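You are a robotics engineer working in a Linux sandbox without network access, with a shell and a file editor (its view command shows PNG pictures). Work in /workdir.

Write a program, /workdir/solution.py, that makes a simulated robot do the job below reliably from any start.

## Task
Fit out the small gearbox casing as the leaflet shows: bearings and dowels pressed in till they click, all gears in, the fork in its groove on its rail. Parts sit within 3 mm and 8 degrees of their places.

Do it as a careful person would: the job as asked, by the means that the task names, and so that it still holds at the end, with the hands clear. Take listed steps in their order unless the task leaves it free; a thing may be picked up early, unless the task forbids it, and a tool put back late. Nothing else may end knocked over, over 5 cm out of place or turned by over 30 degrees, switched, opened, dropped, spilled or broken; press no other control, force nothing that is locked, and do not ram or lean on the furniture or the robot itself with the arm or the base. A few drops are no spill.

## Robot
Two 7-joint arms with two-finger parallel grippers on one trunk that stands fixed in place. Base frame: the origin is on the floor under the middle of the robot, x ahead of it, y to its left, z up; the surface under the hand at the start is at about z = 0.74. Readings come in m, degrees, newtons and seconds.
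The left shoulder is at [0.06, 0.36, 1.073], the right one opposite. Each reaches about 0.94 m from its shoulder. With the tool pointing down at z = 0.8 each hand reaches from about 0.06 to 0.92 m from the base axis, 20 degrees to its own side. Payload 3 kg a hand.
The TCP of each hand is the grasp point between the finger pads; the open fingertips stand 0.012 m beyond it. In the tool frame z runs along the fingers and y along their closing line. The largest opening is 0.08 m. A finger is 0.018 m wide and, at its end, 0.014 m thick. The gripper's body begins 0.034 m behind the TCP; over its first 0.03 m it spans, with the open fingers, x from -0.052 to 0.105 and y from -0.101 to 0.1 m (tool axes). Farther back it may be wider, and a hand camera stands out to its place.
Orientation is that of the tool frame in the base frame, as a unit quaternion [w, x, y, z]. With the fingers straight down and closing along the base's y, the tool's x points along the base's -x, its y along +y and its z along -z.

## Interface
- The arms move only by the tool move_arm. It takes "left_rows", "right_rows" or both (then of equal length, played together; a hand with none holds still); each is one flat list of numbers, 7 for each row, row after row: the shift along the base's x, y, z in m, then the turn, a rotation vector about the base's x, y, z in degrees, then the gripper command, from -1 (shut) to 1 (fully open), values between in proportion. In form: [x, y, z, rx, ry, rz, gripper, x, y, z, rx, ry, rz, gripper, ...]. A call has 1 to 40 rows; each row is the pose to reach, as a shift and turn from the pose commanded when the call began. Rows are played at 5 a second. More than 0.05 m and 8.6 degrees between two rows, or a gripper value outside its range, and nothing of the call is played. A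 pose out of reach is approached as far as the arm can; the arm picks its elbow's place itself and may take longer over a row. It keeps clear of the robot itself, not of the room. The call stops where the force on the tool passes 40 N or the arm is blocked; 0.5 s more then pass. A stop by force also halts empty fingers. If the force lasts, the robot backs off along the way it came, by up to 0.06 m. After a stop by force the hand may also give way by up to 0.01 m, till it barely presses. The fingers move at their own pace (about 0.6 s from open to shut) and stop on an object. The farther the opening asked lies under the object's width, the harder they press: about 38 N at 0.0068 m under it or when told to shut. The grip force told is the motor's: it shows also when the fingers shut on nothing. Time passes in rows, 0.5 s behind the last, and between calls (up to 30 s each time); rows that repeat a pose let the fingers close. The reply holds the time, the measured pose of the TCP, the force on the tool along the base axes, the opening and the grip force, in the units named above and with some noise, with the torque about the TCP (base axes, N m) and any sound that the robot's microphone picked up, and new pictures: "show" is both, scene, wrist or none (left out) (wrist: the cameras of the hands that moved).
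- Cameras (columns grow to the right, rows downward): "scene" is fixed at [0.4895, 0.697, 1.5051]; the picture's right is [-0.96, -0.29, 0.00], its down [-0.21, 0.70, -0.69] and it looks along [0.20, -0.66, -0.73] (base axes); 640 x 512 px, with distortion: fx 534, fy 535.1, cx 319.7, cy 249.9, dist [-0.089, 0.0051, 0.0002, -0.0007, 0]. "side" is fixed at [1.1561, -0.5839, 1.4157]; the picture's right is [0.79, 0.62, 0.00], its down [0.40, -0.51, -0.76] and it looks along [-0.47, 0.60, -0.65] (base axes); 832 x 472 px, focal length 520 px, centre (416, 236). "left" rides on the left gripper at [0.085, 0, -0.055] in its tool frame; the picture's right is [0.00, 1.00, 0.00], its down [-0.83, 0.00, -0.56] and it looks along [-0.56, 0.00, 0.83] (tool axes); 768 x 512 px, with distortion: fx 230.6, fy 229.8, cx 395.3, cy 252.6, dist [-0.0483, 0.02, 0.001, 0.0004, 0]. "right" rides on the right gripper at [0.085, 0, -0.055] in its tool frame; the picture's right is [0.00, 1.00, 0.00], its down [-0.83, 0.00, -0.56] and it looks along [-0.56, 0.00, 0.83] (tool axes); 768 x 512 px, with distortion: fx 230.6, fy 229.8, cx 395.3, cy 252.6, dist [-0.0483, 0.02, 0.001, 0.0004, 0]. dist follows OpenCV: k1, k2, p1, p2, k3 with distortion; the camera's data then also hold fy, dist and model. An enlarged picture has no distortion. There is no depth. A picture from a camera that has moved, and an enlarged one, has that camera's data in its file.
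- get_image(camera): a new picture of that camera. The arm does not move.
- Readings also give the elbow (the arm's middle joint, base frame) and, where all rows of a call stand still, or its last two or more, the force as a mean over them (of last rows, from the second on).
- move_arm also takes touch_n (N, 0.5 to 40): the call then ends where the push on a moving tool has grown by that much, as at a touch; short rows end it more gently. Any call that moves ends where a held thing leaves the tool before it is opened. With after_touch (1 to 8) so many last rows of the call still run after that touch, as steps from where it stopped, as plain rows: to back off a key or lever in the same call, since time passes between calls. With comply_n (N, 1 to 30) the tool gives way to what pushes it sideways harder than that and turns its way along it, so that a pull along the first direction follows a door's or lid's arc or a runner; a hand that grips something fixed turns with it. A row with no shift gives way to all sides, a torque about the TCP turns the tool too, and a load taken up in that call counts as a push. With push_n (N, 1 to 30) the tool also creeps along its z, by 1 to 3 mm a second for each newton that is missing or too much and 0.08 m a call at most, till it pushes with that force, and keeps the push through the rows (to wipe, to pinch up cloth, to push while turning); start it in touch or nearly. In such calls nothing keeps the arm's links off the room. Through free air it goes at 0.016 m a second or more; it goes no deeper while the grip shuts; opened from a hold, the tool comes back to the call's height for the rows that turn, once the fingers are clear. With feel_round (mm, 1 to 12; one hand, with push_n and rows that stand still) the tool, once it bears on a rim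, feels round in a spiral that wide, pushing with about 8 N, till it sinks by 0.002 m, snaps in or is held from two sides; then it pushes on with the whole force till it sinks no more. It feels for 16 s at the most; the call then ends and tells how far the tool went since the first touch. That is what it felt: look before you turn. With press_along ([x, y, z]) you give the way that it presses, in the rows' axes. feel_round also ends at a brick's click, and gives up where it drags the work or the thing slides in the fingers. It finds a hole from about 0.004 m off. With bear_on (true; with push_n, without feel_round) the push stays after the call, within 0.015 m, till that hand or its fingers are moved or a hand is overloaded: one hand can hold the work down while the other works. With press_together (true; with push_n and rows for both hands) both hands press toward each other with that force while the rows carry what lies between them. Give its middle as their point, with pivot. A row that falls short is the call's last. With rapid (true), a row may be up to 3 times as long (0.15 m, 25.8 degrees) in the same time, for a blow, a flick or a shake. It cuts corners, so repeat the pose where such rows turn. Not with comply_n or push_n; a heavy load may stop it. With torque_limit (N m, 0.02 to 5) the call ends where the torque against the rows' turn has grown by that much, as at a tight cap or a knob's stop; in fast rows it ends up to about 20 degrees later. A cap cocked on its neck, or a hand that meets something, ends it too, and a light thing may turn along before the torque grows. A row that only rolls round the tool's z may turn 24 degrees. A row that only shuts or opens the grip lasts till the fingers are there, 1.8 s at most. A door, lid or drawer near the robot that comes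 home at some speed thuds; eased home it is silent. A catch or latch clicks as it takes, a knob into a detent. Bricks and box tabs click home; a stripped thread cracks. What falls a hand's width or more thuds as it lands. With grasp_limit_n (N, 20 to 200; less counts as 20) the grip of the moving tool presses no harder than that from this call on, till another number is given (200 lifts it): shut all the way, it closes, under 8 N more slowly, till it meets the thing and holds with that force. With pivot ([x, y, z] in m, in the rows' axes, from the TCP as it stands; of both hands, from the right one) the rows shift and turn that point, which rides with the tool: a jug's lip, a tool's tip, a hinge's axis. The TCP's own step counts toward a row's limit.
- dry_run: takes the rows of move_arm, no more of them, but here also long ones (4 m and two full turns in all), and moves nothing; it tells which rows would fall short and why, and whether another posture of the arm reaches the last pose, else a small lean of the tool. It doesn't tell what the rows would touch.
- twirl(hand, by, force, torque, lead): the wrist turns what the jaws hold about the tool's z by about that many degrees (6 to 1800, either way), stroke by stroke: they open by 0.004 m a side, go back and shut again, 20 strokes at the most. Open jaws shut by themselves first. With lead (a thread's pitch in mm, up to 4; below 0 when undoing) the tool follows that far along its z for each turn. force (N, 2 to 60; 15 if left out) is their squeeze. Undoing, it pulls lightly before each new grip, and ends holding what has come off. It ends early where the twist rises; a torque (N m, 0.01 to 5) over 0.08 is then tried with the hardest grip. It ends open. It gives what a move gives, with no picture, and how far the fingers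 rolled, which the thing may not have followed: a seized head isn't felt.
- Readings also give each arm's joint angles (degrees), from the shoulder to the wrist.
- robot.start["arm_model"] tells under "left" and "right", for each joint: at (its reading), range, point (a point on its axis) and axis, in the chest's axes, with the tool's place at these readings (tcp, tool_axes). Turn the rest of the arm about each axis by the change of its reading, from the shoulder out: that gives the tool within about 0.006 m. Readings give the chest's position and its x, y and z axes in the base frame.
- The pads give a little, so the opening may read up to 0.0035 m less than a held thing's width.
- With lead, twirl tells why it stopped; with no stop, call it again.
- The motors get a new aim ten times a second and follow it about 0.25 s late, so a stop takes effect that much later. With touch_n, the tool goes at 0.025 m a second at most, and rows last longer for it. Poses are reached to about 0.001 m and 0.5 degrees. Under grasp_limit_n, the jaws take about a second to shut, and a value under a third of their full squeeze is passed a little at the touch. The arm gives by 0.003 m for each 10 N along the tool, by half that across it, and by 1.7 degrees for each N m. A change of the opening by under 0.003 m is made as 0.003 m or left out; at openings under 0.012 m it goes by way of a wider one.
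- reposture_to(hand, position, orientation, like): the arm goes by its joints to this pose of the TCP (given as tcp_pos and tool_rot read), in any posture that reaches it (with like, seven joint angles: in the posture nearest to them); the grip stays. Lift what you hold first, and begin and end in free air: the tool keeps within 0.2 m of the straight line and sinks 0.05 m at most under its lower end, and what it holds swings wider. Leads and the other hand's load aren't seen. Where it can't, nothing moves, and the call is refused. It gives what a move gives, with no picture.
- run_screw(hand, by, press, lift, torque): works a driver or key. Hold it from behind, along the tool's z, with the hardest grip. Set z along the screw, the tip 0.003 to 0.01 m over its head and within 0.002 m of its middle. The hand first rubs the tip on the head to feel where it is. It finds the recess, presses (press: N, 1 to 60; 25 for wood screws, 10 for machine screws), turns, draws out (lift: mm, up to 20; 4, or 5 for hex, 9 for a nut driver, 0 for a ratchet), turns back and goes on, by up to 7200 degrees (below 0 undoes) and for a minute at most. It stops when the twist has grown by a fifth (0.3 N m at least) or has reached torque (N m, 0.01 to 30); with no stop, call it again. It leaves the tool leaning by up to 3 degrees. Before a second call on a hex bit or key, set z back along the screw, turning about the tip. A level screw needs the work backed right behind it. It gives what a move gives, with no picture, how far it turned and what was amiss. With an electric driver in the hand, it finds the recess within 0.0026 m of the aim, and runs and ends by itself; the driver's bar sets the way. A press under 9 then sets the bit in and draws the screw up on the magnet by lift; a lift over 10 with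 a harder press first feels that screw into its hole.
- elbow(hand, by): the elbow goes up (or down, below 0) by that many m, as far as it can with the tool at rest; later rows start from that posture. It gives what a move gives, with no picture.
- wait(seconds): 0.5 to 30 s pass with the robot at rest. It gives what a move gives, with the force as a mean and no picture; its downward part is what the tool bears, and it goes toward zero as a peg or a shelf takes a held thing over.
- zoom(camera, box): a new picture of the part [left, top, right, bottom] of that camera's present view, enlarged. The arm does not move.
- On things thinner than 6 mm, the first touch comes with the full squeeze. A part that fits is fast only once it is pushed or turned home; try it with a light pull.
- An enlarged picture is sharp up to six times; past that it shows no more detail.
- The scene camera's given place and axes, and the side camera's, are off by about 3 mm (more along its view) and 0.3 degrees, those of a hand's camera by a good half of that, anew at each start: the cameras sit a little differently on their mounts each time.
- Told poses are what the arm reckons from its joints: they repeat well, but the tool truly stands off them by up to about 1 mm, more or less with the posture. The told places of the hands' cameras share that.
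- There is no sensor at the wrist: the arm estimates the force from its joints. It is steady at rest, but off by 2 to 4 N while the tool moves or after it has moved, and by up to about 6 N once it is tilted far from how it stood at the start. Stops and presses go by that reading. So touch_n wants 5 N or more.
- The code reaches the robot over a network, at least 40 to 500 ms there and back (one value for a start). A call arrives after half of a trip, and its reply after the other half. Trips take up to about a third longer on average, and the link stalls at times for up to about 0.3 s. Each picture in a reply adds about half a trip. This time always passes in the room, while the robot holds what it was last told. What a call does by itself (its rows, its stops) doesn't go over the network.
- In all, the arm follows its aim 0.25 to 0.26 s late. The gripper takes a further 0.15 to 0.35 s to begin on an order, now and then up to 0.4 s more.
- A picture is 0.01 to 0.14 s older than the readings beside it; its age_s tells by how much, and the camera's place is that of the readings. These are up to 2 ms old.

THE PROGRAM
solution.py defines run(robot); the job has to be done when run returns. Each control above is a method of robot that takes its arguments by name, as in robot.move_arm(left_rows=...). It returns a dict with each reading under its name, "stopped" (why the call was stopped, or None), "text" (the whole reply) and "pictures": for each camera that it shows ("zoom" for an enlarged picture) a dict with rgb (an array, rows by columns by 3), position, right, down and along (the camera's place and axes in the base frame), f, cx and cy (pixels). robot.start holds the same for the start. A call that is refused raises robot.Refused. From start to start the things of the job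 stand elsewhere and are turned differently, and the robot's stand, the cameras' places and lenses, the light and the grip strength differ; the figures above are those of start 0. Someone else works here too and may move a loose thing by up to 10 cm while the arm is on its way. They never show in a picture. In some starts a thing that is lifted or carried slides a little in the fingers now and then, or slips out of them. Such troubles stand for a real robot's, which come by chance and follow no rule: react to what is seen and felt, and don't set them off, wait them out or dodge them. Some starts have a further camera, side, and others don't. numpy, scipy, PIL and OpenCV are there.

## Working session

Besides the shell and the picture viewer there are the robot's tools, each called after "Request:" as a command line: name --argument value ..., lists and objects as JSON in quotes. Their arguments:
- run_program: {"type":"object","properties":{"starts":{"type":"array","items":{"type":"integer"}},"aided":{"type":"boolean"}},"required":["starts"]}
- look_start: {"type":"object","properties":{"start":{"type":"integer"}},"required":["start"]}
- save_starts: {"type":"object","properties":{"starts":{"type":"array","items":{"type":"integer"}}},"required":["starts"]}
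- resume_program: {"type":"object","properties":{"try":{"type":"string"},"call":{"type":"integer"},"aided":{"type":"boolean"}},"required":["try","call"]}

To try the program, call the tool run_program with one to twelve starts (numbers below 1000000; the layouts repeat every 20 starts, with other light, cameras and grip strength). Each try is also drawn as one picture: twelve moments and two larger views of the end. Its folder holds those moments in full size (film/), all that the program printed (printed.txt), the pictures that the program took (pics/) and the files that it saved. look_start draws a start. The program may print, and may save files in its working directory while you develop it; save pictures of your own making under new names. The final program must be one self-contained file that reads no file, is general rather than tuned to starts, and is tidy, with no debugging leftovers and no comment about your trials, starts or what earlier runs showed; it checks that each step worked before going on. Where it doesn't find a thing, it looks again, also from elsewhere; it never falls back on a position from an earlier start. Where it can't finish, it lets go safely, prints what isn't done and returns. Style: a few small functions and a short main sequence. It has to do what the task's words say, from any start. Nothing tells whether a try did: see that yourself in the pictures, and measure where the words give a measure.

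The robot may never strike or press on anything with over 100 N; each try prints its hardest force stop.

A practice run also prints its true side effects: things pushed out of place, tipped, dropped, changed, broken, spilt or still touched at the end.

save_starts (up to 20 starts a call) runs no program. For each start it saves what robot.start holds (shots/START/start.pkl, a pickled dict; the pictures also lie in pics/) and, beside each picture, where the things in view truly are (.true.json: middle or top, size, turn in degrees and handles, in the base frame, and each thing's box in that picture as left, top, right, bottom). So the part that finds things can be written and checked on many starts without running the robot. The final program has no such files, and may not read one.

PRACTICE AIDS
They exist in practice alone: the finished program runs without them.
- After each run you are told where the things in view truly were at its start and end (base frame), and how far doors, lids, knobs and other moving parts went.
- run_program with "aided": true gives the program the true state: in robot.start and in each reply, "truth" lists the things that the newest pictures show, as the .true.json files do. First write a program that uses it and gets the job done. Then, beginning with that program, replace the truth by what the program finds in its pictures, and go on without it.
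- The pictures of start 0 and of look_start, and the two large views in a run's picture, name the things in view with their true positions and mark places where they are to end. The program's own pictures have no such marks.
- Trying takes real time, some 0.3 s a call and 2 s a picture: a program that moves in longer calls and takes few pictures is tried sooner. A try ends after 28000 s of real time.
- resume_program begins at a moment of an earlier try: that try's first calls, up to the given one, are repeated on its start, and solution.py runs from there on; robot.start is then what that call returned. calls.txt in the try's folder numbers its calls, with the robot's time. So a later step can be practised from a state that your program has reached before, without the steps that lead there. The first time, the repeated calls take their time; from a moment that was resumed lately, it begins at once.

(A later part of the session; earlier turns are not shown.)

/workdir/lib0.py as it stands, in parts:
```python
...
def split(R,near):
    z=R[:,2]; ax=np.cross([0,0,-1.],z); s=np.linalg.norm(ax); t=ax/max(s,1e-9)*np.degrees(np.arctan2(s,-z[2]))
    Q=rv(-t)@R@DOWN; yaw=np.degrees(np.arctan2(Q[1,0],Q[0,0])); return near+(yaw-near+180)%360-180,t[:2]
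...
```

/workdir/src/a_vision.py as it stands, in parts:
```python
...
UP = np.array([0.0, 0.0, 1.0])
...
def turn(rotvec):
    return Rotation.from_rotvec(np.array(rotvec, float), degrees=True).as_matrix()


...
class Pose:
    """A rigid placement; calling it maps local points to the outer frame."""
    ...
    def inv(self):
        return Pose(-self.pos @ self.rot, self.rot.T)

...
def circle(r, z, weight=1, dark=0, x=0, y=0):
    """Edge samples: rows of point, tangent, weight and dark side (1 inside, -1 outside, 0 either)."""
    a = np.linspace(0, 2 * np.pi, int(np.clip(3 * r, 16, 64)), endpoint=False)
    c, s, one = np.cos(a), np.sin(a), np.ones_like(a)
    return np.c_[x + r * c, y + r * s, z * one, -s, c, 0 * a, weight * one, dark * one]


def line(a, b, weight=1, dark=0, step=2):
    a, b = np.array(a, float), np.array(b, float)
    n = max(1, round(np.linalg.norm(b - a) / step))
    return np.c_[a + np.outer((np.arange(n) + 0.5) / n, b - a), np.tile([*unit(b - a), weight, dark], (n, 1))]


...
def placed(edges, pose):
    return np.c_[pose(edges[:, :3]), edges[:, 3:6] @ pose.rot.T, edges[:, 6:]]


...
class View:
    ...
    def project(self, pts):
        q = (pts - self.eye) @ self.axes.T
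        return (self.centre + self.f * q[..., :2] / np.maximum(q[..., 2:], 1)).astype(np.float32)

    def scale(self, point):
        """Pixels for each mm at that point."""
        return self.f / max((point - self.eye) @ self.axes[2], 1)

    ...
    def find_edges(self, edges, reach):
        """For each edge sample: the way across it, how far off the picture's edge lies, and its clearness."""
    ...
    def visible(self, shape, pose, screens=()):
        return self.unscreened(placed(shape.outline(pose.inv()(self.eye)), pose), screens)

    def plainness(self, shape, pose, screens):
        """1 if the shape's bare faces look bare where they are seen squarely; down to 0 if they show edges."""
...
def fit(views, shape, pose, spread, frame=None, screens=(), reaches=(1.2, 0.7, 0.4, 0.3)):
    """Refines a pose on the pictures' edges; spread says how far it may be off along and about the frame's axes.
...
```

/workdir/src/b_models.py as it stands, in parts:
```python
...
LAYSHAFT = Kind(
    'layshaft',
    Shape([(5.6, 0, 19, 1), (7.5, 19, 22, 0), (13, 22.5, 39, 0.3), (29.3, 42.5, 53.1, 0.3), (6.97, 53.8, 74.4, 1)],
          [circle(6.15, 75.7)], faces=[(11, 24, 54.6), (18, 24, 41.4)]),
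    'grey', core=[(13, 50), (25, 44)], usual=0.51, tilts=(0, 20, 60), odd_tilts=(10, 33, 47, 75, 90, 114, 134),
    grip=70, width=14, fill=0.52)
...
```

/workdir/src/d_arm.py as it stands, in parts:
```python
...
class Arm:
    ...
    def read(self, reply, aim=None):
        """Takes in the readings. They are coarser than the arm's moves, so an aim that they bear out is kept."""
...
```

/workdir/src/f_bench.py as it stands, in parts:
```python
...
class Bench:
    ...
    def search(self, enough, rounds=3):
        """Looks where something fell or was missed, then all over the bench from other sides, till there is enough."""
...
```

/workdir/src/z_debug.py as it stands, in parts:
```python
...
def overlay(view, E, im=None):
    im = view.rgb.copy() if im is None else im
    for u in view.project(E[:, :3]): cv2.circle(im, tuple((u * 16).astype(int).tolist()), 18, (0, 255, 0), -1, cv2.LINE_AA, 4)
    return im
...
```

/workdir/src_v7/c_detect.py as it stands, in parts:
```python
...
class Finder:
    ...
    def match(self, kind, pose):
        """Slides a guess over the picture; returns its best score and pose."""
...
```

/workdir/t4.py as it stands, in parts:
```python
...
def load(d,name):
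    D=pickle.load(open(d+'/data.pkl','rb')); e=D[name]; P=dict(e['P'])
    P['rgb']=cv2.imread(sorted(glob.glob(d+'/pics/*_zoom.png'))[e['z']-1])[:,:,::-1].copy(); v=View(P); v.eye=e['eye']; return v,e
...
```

View /workdir/m1.png

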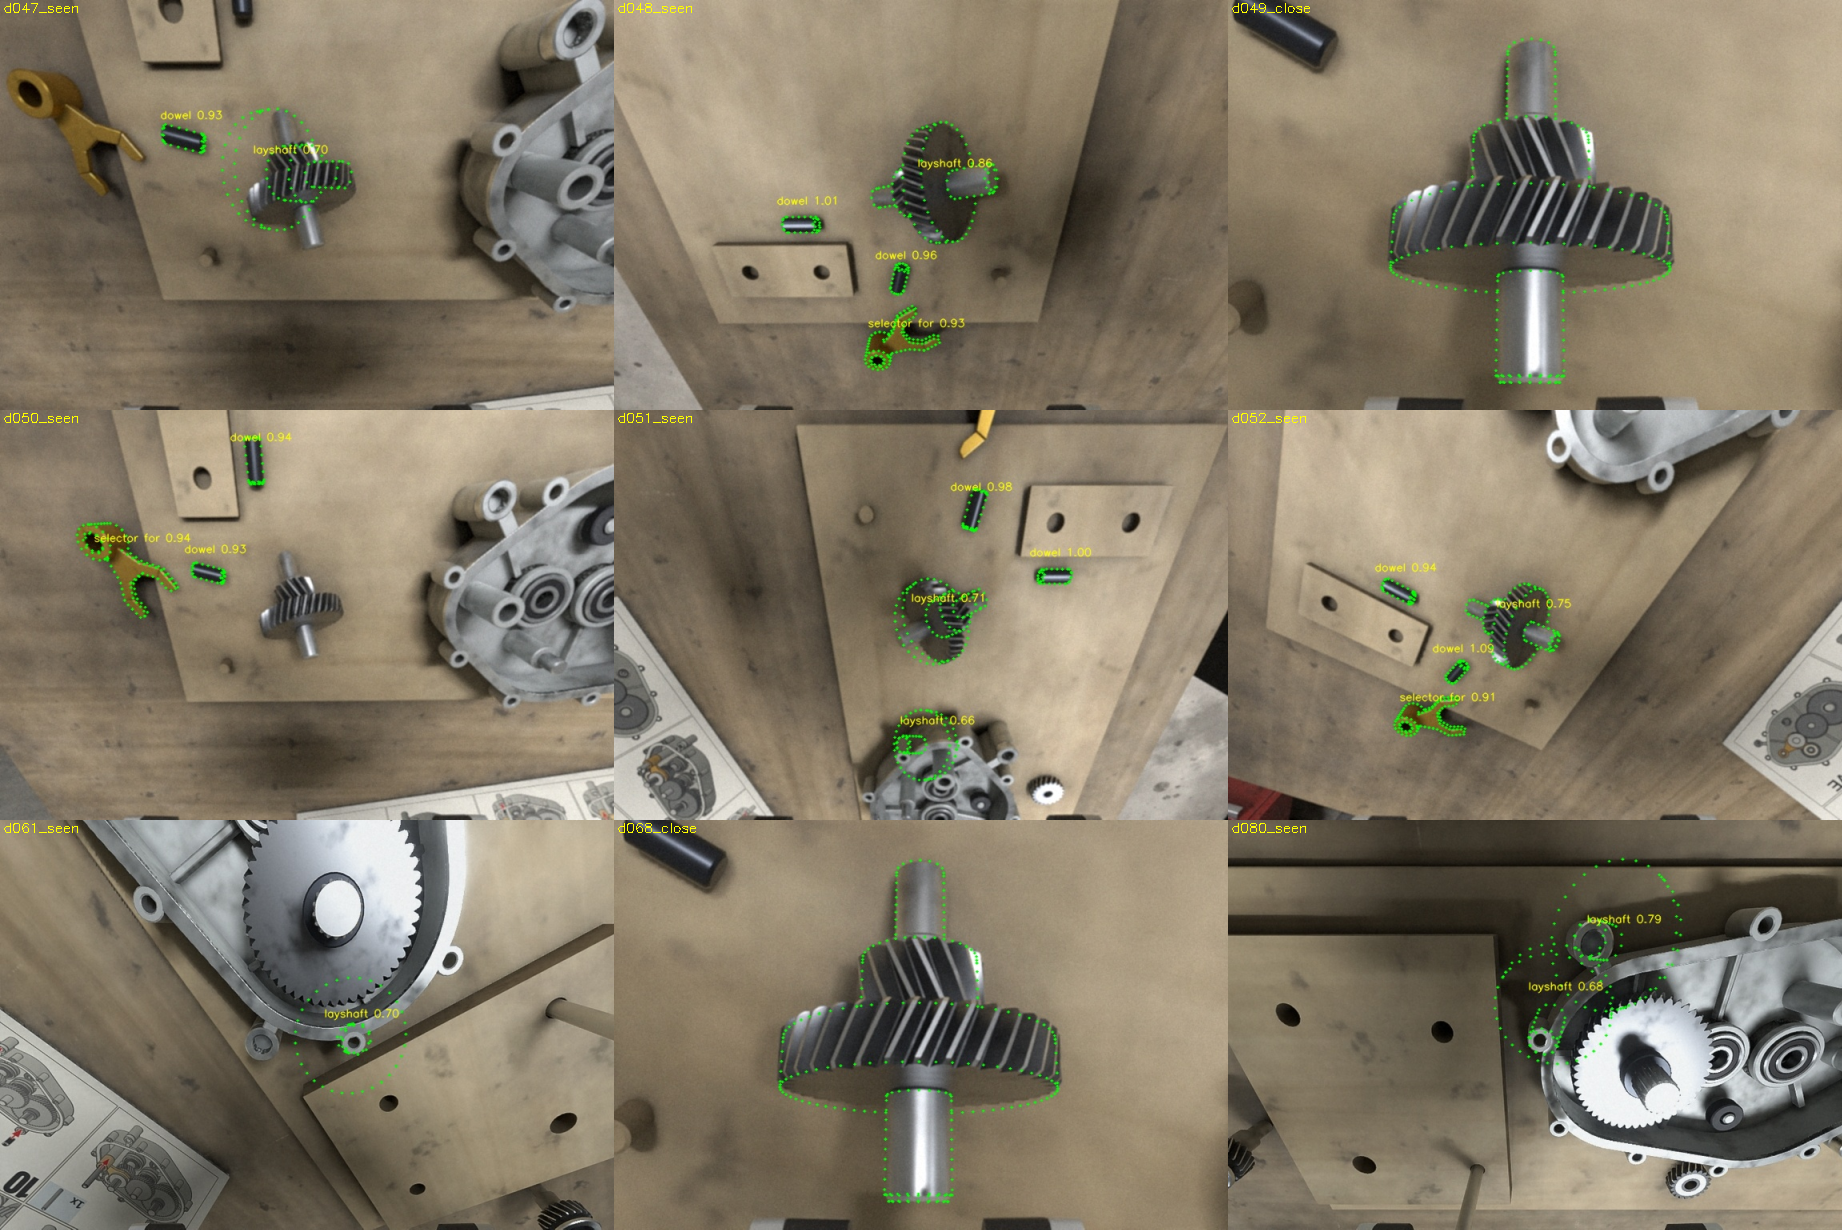

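```bash
cd /workdir && export OMP_NUM_THREADS=1 OPENBLAS_NUM_THREADS=1 && cat > t15.py <<'E'
from t4 import *
ims=[]
for d,n in (('runs/030_start285','d049_close'),('runs/030_start285','d068_close')):
    v,e=load(d,n); pose=Pose(*e['pose']); k=LAYSHAFT
    pose,q=fit([v],k.shape,pose,[2]*3+[4]*3)
    E=v.visible(k.shape,pose); across,off,clear=v.find_edges(E,0.3); a2,off2,clear2=v.find_edges(E,1.0)
    blur=max(.15,.7/v.scale(pose.pos)); agree=clear/(1+(off*E[:,6]/blur)**2)
    L=pose.inv()(E[:,:3]); r=np.hypot(L[:,0],L[:,1]).round(1); T=np.abs(E[:,3:6]@pose.axis)>.9
    print(n,q/k.usual,v.plainness(k.shape,pose,()),v.scale(pose.pos))
    out=np.sign((across*(E[:,:3]-pose([0,0,1]*L))).sum(1))
    keys=[(rr,'side' if t else round(z,1)) for rr,t,z in zip(r,T,L[:,2])]
    for key in sorted(set(keys),key=str):
        m=np.array([kk==key for kk in keys]); print('  ',key,m.sum(),'w %.1f'%E[m,6].sum(),'clear %.2f agree %.2f'%(clear[m].mean(),agree[m].mean()),'wide off(out) %.2f clear %.2f'%(np.median((off2*out)[m]),clear2[m].mean()))
    im=v.rgb.copy()
    for u,g in zip(v.project(E[:,:3]),agree): cv2.circle(im,tuple((u*16).astype(int).tolist()),20,(int(255*(1-g)),int(255*g),0),-1,cv2.LINE_AA,4)
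    ims.append(cv2.resize(im[:,:,::-1][:,130:640],None,fx=1.8,fy=1.8))
cv2.imwrite('m1.png',np.hstack(ims))
E
python t15.py
```

```text
d049_close 0.5869683436385165 1 5.276374286485189
   (np.float64(13.0), 'side') 12 w 3.6 clear 0.52 agree 0.41 wide off(out) 0.16 clear 0.76
   (np.float64(13.0), np.float64(22.5)) 20 w 6.0 clear 0.55 agree 0.41 wide off(out) 0.06 clear 0.76
   (np.float64(29.3), 'side') 10 w 3.0 clear 0.62 agree 0.55 wide off(out) 0.08 clear 0.79
   (np.float64(29.3), np.float64(42.5)) 29 w 8.7 clear 0.45 agree 0.34 wide off(out) 0.42 clear 0.73
   (np.float64(29.3), np.float64(53.1)) 59 w 17.7 clear 0.41 agree 0.33 wide off(out) -0.41 clear 0.69
   (np.float64(5.6), 'side') 18 w 18.0 clear 0.44 agree 0.33 wide off(out) -0.01 clear 0.57
   (np.float64(5.6), np.float64(0.0)) 9 w 9.0 clear 0.40 agree 0.07 wide off(out) -0.47 clear 0.56
   (np.float64(6.1), np.float64(75.7)) 10 w 10.0 clear 0.61 agree 0.53 wide off(out) -0.05 clear 0.74
   (np.float64(6.2), np.float64(75.7)) 8 w 8.0 clear 0.65 agree 0.47 wide off(out) -0.06 clear 0.77
   (np.float64(7.0), 'side') 20 w 20.0 clear 0.32 agree 0.20 wide off(out) -0.29 clear 0.52
   (np.float64(7.0), np.float64(53.8)) 11 w 11.0 clear 0.60 agree 0.17 wide off(out) 0.22 clear 0.71
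   (np.float64(7.0), np.float64(74.4)) 20 w 20.0 clear 0.41 agree 0.23 wide off(out) -0.09 clear 0.62
d068_close 0.5263533256354187 1 5.23757523659452
   (np.float64(13.0), 'side') 12 w 3.6 clear 0.55 agree 0.39 wide off(out) -0.05 clear 0.79
   (np.float64(13.0), np.float64(22.5)) 20 w 6.0 clear 0.54 agree 0.40 wide off(out) 0.17 clear 0.80
   (np.float64(29.3), 'side') 10 w 3.0 clear 0.65 agree 0.53 wide off(out) 0.07 clear 0.81
   (np.float64(29.3), np.float64(42.5)) 29 w 8.7 clear 0.52 agree 0.37 wide off(out) 0.41 clear 0.76
   (np.float64(29.3), np.float64(53.1)) 59 w 17.7 clear 0.39 agree 0.27 wide off(out) -0.46 clear 0.70
   (np.float64(5.6), 'side') 18 w 18.0 clear 0.42 agree 0.32 wide off(out) 0.03 clear 0.59
   (np.float64(5.6), np.float64(0.0)) 9 w 9.0 clear 0.41 agree 0.14 wide off(out) -0.23 clear 0.59
   (np.float64(6.1), np.float64(75.7)) 9 w 9.0 clear 0.58 agree 0.38 wide off(out) -0.10 clear 0.73
   (np.float64(6.2), np.float64(75.7)) 9 w 9.0 clear 0.64 agree 0.45 wide off(out) -0.09 clear 0.78
   (np.float64(7.0), 'side') 20 w 20.0 clear 0.26 agree 0.14 wide off(out) -0.65 clear 0.52
   (np.float64(7.0), np.float64(53.8)) 11 w 11.0 clear 0.64 agree 0.27 wide off(out) 0.15 clear 0.77
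   (np.float64(7.0), np.float64(74.4)) 20 w 20.0 clear 0.37 agree 0.14 wide off(out) -0.07 clear 0.59
```

View /workdir/m1.png

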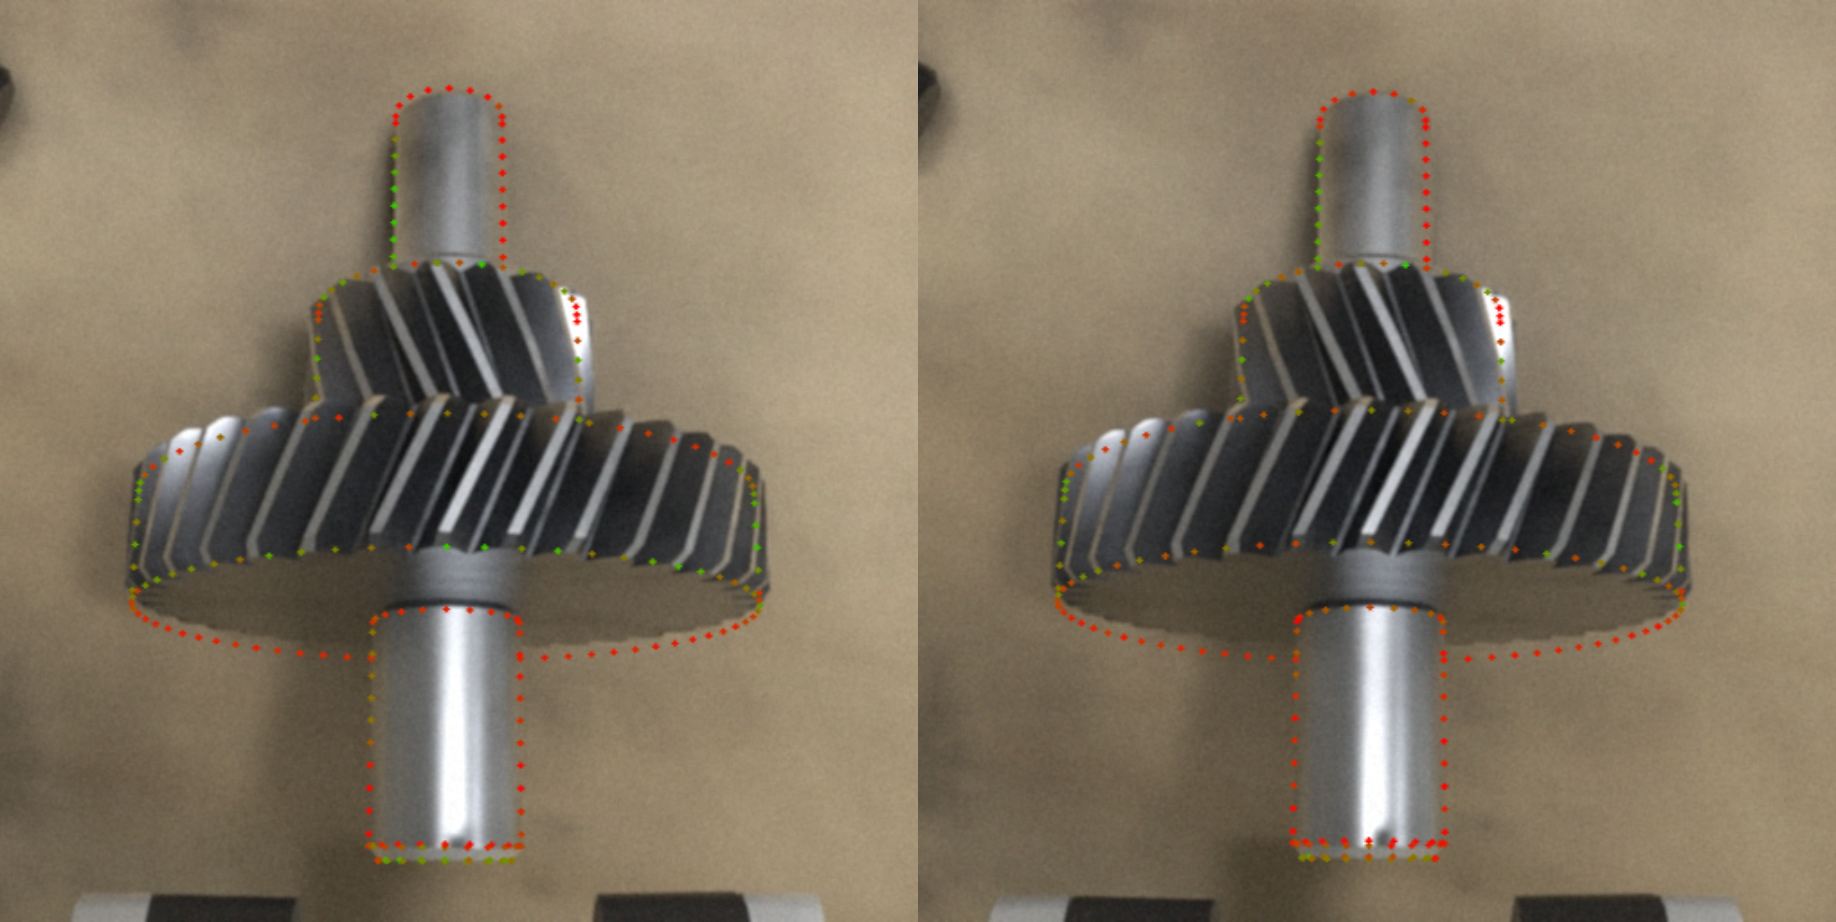

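```bash
cd /workdir && cat > t16.py <<'E'
import glob,pickle,re,numpy as np,collections
rows=[]
for d in sorted(glob.glob('runs/02[2-9]_*')+glob.glob('runs/030_*')):
    try: D=pickle.load(open(d+'/data.pkl','rb')); L=open(d+'/log.txt').read().split('\n')
    except Exception: continue
    for i,l in enumerate(L):
        m=re.match(r'\s*(\d+) close (?!wide)([a-z ]+) ([\d.]+) \((.*)\) ([\d.]+)',l)
        if m:
            name=L[i+1].split()[2]; e=D[name]; pos,rot=e['pose']; s=e['eye']-pos-20*rot[:,2]; c=abs(s@rot[:,2])/np.linalg.norm(s)
            mv=np.linalg.norm([float(x) for x in m[4].split()])
            nx=re.search(r'est-true \((.*)\)',L[i+2]); err=np.linalg.norm([float(x) for x in nx[1].split()]) if nx and 'part est' in L[i+2] else -1
            rows.append((m[2],float(m[3]),c,mv,err,float(m[5]),d[5:],name))
for k in sorted({r[0] for r in rows}):
    out='%-18s'%k
    for a,b in ((0,.35),(.35,.6),(.6,.85),(.85,1.01)):
        q=[r[1] for r in rows if r[0]==k and a<=r[2]<b and 0<=r[4]<7]
        out+=' | n%3d '%len(q)+('%.2f %.2f %.2f'%(min(q),np.percentile(q,10),np.median(q)) if q else ' '*14)
    print(out)
print('rejected or false')
for r in rows:
    if (r[4]<0 and r[1]>.35) or r[4]>7: print('%-17s q %.2f cos %.2f moved %.1f err %.0f tilt %.0f %s %s'%r)
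E
python t16.py
```

```text
dowel              | n 23 0.74 0.81 0.89 | n 22 0.80 0.82 0.92 | n215 0.80 0.95 1.07 | n 12 0.83 0.85 0.91
drive shaft        | n  5 0.70 0.70 0.73 | n  0                | n  0                | n 68 0.93 0.95 1.04
final drive wheel  | n  0                | n  3 0.81 0.82 0.84 | n  0                | n 69 0.74 0.80 0.86
layshaft           | n  4 0.64 0.68 0.79 | n  6 0.65 0.66 0.71 | n 10 0.68 0.74 0.82 | n 84 0.75 0.77 0.83
red bearing        | n  0                | n  0                | n 74 1.02 1.04 1.10 | n  0               
reverse gear       | n  0                | n  2 1.05 1.05 1.06 | n 72 0.70 0.83 0.93 | n  0               
ring magnet        | n  0                | n  0                | n 72 0.78 0.91 1.05 | n  0               
selector fork      | n  4 0.71 0.71 0.72 | n  2 0.73 0.74 0.78 | n 33 0.76 0.79 0.83 | n 47 0.64 0.71 0.82
selector rail      | n  0                | n  0                | n  0                | n 70 0.77 0.84 0.92
small bearing      | n  0                | n  0                | n154 1.05 1.09 1.15 | n  0               
rejected or false
layshaft          q 0.57 cos 1.00 moved 4.0 err -1 tilt 35 022_start85 d041_close
layshaft          q 0.46 cos 0.76 moved 5.4 err -1 tilt 15 022_start85 d053_close
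layshaft          q 0.45 cos 1.00 moved 4.6 err -1 tilt 37 022_start85 d056_close
layshaft          q 0.52 cos 0.97 moved 3.9 err -1 tilt 77 024_start105 d048_close
dowel             q 0.53 cos 1.00 moved 5.6 err -1 tilt 37 026_start121 d113_close
dowel             q 0.59 cos 1.00 moved 2.7 err -1 tilt 39 026_start121 d144_close
dowel             q 0.79 cos 1.00 moved 6.1 err 179 tilt 37 026_start121 d149_close
dowel             q 0.45 cos 0.99 moved 4.8 err -1 tilt 44 026_start121 d154_close
layshaft          q 0.89 cos 1.00 moved 5.1 err 7 tilt 50 026_start131 d066_close
dowel             q 0.37 cos 0.92 moved 1.6 err -1 tilt 18 026_start131 d139_close
dowel             q 0.66 cos 1.00 moved 5.5 err 77 tilt 34 026_start131 d149_close
dowel             q 0.64 cos 1.00 moved 6.8 err 179 tilt 34 026_start131 d161_close
dowel             q 0.87 cos 1.00 moved 1.7 err 96 tilt 41 026_start131 d190_close
layshaft          q 0.42 cos 0.80 moved 2.8 err -1 tilt 145 027_start145 d045_close
layshaft          q 0.50 cos 0.32 moved 2.4 err -1 tilt 112 027_start145 d060_close
dowel             q 0.57 cos 0.05 moved 1.0 err -1 tilt 71 027_start154 d096_close
layshaft          q 0.75 cos 1.00 moved 3.9 err 10 tilt 39 028_start165 d050_close
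selector rail     q 0.69 cos 0.86 moved 3.1 err 513 tilt 93 030_start187 d082_close
selector rail     q 0.70 cos 0.86 moved 3.4 err 513 tilt 92 030_start187 d084_close
selector rail     q 0.71 cos 0.86 moved 2.8 err 515 tilt 93 030_start187 d086_close
selector rail     q 0.71 cos 0.84 moved 2.9 err 517 tilt 96 030_start187 d088_close
selector rail     q 0.74 cos 0.85 moved 3.8 err 514 tilt 102 030_start187 d089_close
selector rail     q 0.80 cos 0.78 moved 1.0 err 509 tilt 114 030_start187 d090_close
selector rail     q 0.64 cos 0.80 moved 2.8 err 517 tilt 97 030_start187 d092_close
selector rail     q 0.49 cos 0.95 moved 5.0 err -1 tilt 37 030_start187 d100_close
selector rail     q 0.42 cos 1.00 moved 3.0 err -1 tilt 35 030_start187 d107_close
layshaft          q 0.59 cos 0.39 moved 0.8 err -1 tilt 59 030_start285 d049_close
layshaft          q 0.52 cos 0.47 moved 5.5 err -1 tilt 130 030_start285 d054_close
layshaft          q 0.39 cos 0.99 moved 1.7 err -1 tilt 26 030_start285 d062_close
layshaft          q 0.53 cos 0.40 moved 1.0 err -1 tilt 59 030_start285 d068_close
layshaft          q 0.44 cos 0.99 moved 6.0 err -1 tilt 30 030_start285 d081_close
```

```bash
cd /workdir && export OMP_NUM_THREADS=1 OPENBLAS_NUM_THREADS=1 && cat > t17.py <<'E'
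from t4 import *
ims=[]
for d,ns in (('runs/030_start187',('d002_seen','d004_seen','d111_seen','d095_seen')),('runs/030_start285',('d003_seen','d006_seen'))):
  D=pickle.load(open(d+'/data.pkl','rb')); T=[t for e in D.values() for t in e['truth'] if 'leaf' in t['name']][0]; print(T)
  for n in ns:
    v,e=load(d,n); P=Pose(np.array(T['centre'])*1000*(1,1,0)+740*UP,turn((T['yaw']+90)*UP))*Pose((-96.5,0,0))
    print((Pose(*e['casing']).inv()*P).pos)
    E=np.vstack([line((0,-210,0),(0,210,0),step=6)]+[line((0,k*210,0),(193,k*210,z),step=6) for k in (1,-1) for z in (0,265)])
    im=v.rgb.copy(); S.overlay(v,placed(E,P),im); ims.append(im[:,:,::-1])
cv2.imwrite('m1.png',cv2.resize(np.vstack([np.hstack(ims[:3]),np.hstack(ims[3:])]),None,fx=.8,fy=.8))
E
python t17.py
```

```text
{'name': 'gearbox leaflet', 'centre': [0.942, -0.193, 0.873], 'size': [0.42, 0.193, 0.265], 'yaw': -106.0, 'tilt': 0, 'foot_top_z': [0.74, 1.005]}
[174.13333026 -72.37994874   0.59516778]
[174.13333026 -72.37994874   0.59516778]
[173.58188831 -72.81994597   0.28505259]
[173.58188831 -72.81994597   0.28505259]
{'name': 'gearbox leaflet', 'centre': [0.936, 0.054, 0.873], 'size': [0.42, 0.193, 0.265], 'yaw': -78.0, 'tilt': 0, 'foot_top_z': [0.74, 1.005]}
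[ 2.15632249e+02 -2.25703131e+01  1.07592223e-01]
[ 2.15632249e+02 -2.25703131e+01  1.07592223e-01]
```

View /workdir/m1.png

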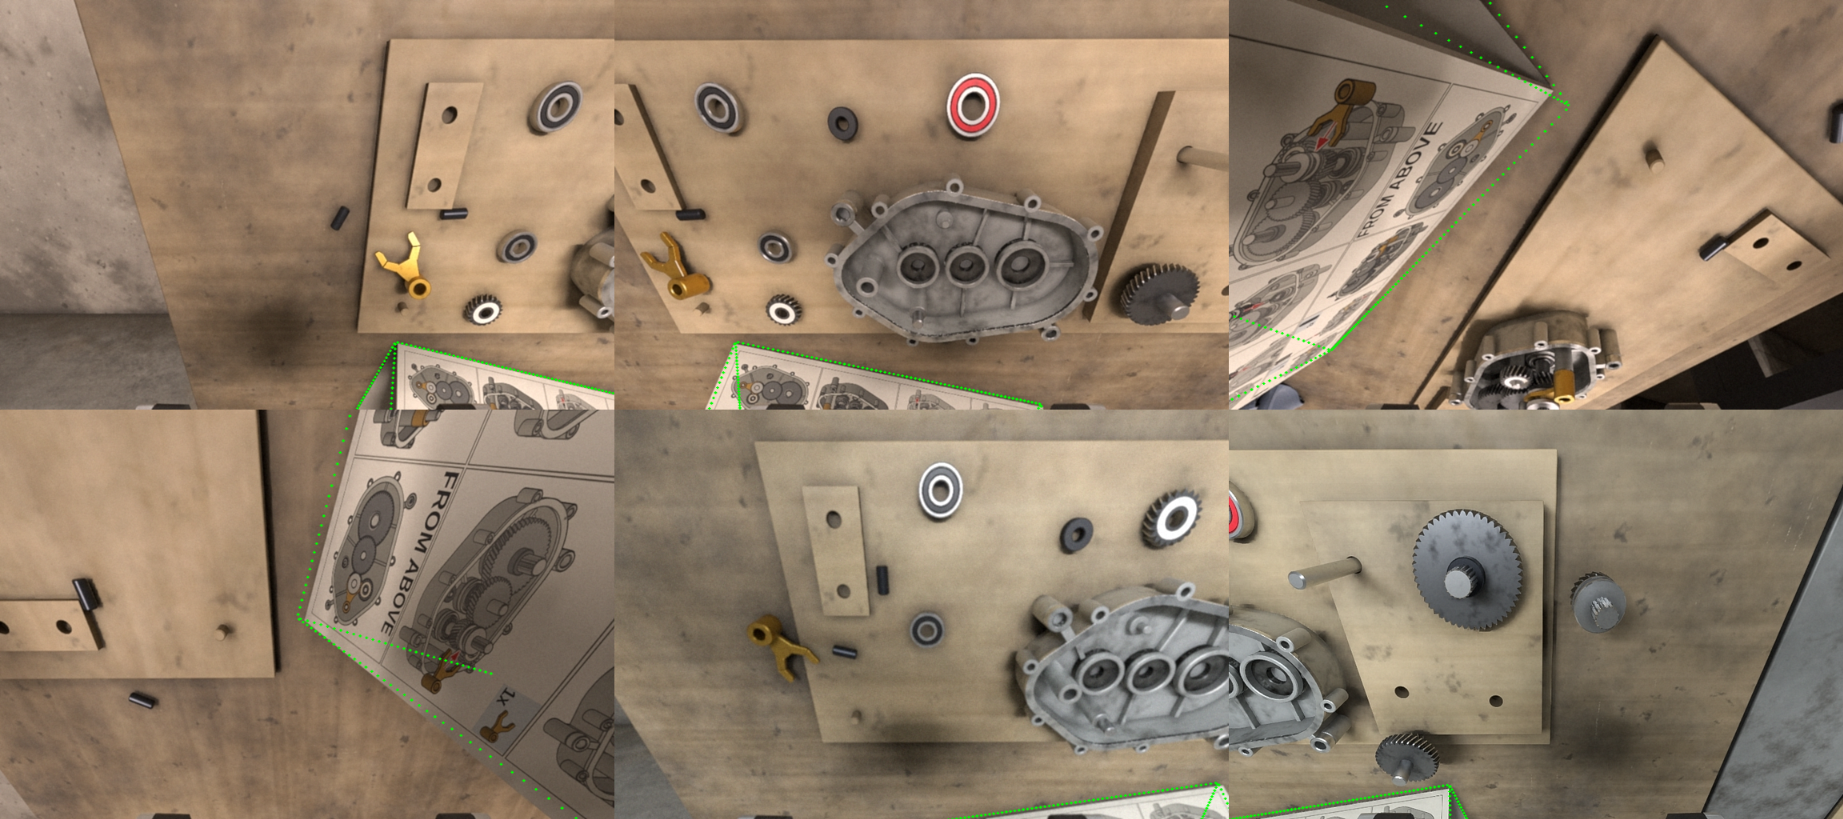

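```bash
cd /workdir && export OMP_NUM_THREADS=1 OPENBLAS_NUM_THREADS=1 && cp -r src src_v8 && cp solution.py sol_v8.py && cat > t17.py <<'E'
from t4 import *
ims=[]
for d,ns in (('runs/030_start187',('d111_seen','d095_seen','d099_seen','d136_seen')),):
  D=pickle.load(open(d+'/data.pkl','rb')); T=[t for e in D.values() for t in e['truth'] if 'leaf' in t['name']][-1]; print(T)
  for n in ns:
    v,e=load(d,n); T=[t for t in e['truth'] if 'leaf' in t['name']][0]; print(T['centre'],T['yaw'])
    P=Pose(np.array(T['centre'])*1000*(1,1,0)+740*UP,turn((T['yaw']+90)*UP))*Pose((-96.5,0,0))
    E=np.vstack([line((0,-210,2),(0,210,2),step=6)]+[line((0,k*210,2),(x,k*210,265),step=6) for k in (1,-1) for x in (110,135,160)])
    im=v.rgb.copy(); S.overlay(v,placed(E,P),im); ims.append(im[:,:,::-1])
cv2.imwrite('m1.png',np.vstack([np.hstack(ims[:2]),np.hstack(ims[2:])]))
E
python t17.py; python - <<'E'
import glob,pickle,numpy as np
seen={}
for d in sorted(glob.glob('/workdir/runs/02[4-9]_*')+glob.glob('/workdir/runs/030_*')):
    n=int(d.split('start')[1])%20
    if n in seen: continue
    try: D=pickle.load(open(d+'/data.pkl','rb'))
    except Exception: continue
    e=list(D.values())[2]; T=[t for e in D.values() for t in e['truth'] if 'leaf' in t['name']]
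    if T: seen[n]=1; t=T[0]; a=np.radians(t['yaw']+90); c=np.array(t['centre'][:2])*1000-96.5*np.array([np.cos(a),np.sin(a)])-e['casing'][0][:2]; print(n,c.round(),t['yaw']+90,t['size'],{x['name'] for e in D.values() for x in e['truth']}-{'ring magnet','final drive wheel','two-gear layshaft','reverse gear','grooved drive shaft','bronze selector fork','selector rail','red-sealed bearing','small sealed bearing','locating dowel','gearbox leaflet'})
E
```

```text
{'name': 'gearbox leaflet', 'centre': [0.951, -0.192, 0.873], 'size': [0.42, 0.193, 0.265], 'yaw': -104.0, 'tilt': 0, 'foot_top_z': [0.74, 1.005]}
[0.951, -0.192, 0.873] -104.0
[0.946, -0.193, 0.873] -105.0
[0.951, -0.192, 0.873] -104.0
[0.951, -0.192, 0.873] -104.0
0 [219.   7.] -18.0 [0.42, 0.193, 0.265] {'small gearbox casing', 'casing parts board', 'blue work shorts'}
4 [ 161. -110.] -6.0 [0.42, 0.193, 0.265] {'small gearbox casing', 'casing parts board', 'blue work shorts'}
5 [217. -21.] 12.0 [0.42, 0.193, 0.265] {'small gearbox casing', 'casing parts board', 'blue work shorts'}
8 [ 193. -115.] -13.0 [0.42, 0.193, 0.265] {'small gearbox casing', 'casing parts board', 'blue work shorts'}
9 [183. -77.] 1.0 [0.42, 0.193, 0.265] {'small gearbox casing', 'casing parts board', 'blue work shorts'}
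12 [175. -77.] -8.0 [0.42, 0.193, 0.265] {'small gearbox casing', 'casing parts board', 'blue work shorts'}
14 [211. -18.] 0.0 [0.42, 0.193, 0.265] {'small gearbox casing', 'casing parts board', 'blue work shorts'}
15 [216. -57.] 11.0 [0.42, 0.193, 0.265] {'small gearbox casing', 'casing parts board', 'blue work shorts'}
16 [207.   4.] -4.0 [0.42, 0.193, 0.265] {'small gearbox casing', 'casing parts board', 'blue work shorts'}
17 [199. -39.] -8.0 [0.42, 0.193, 0.265] {'small gearbox casing', 'casing parts board', 'blue work shorts'}
1 [207. -81.] 6.0 [0.42, 0.193, 0.265] {'small gearbox casing', 'casing parts board', 'blue work shorts'}
2 [189. -26.] -5.0 [0.42, 0.193, 0.265] {'red tape gun', 'small gearbox casing', 'casing parts board', 'blue work shorts'}
3 [129. -77.] 0.0 [0.42, 0.193, 0.265] {'small gearbox casing', 'casing parts board', 'blue work shorts'}
6 [188.  13.] 1.0 [0.42, 0.193, 0.265] {'small gearbox casing', 'casing parts board', 'blue work shorts'}
7 [174. -71.] -16.0 [0.42, 0.193, 0.265] {'small gearbox casing', 'casing parts board', 'blue work shorts'}
10 [ 206. -109.] -15.0 [0.42, 0.193, 0.265] {'small gearbox casing', 'casing parts board', 'blue work shorts'}
11 [193. -28.] -11.0 [0.42, 0.193, 0.265] {'small gearbox casing', 'casing parts board', 'blue work shorts'}
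13 [ 160. -145.] -2.0 [0.42, 0.193, 0.265] {'small gearbox casing', 'casing parts board', 'blue work shorts'}
18 [159. -86.] -7.0 [0.42, 0.193, 0.265] {'small gearbox casing', 'casing parts board', 'blue work shorts'}
19 [208. -46.] -10.0 [0.42, 0.193, 0.265] {'small gearbox casing', 'casing parts board', 'blue work shorts'}
```

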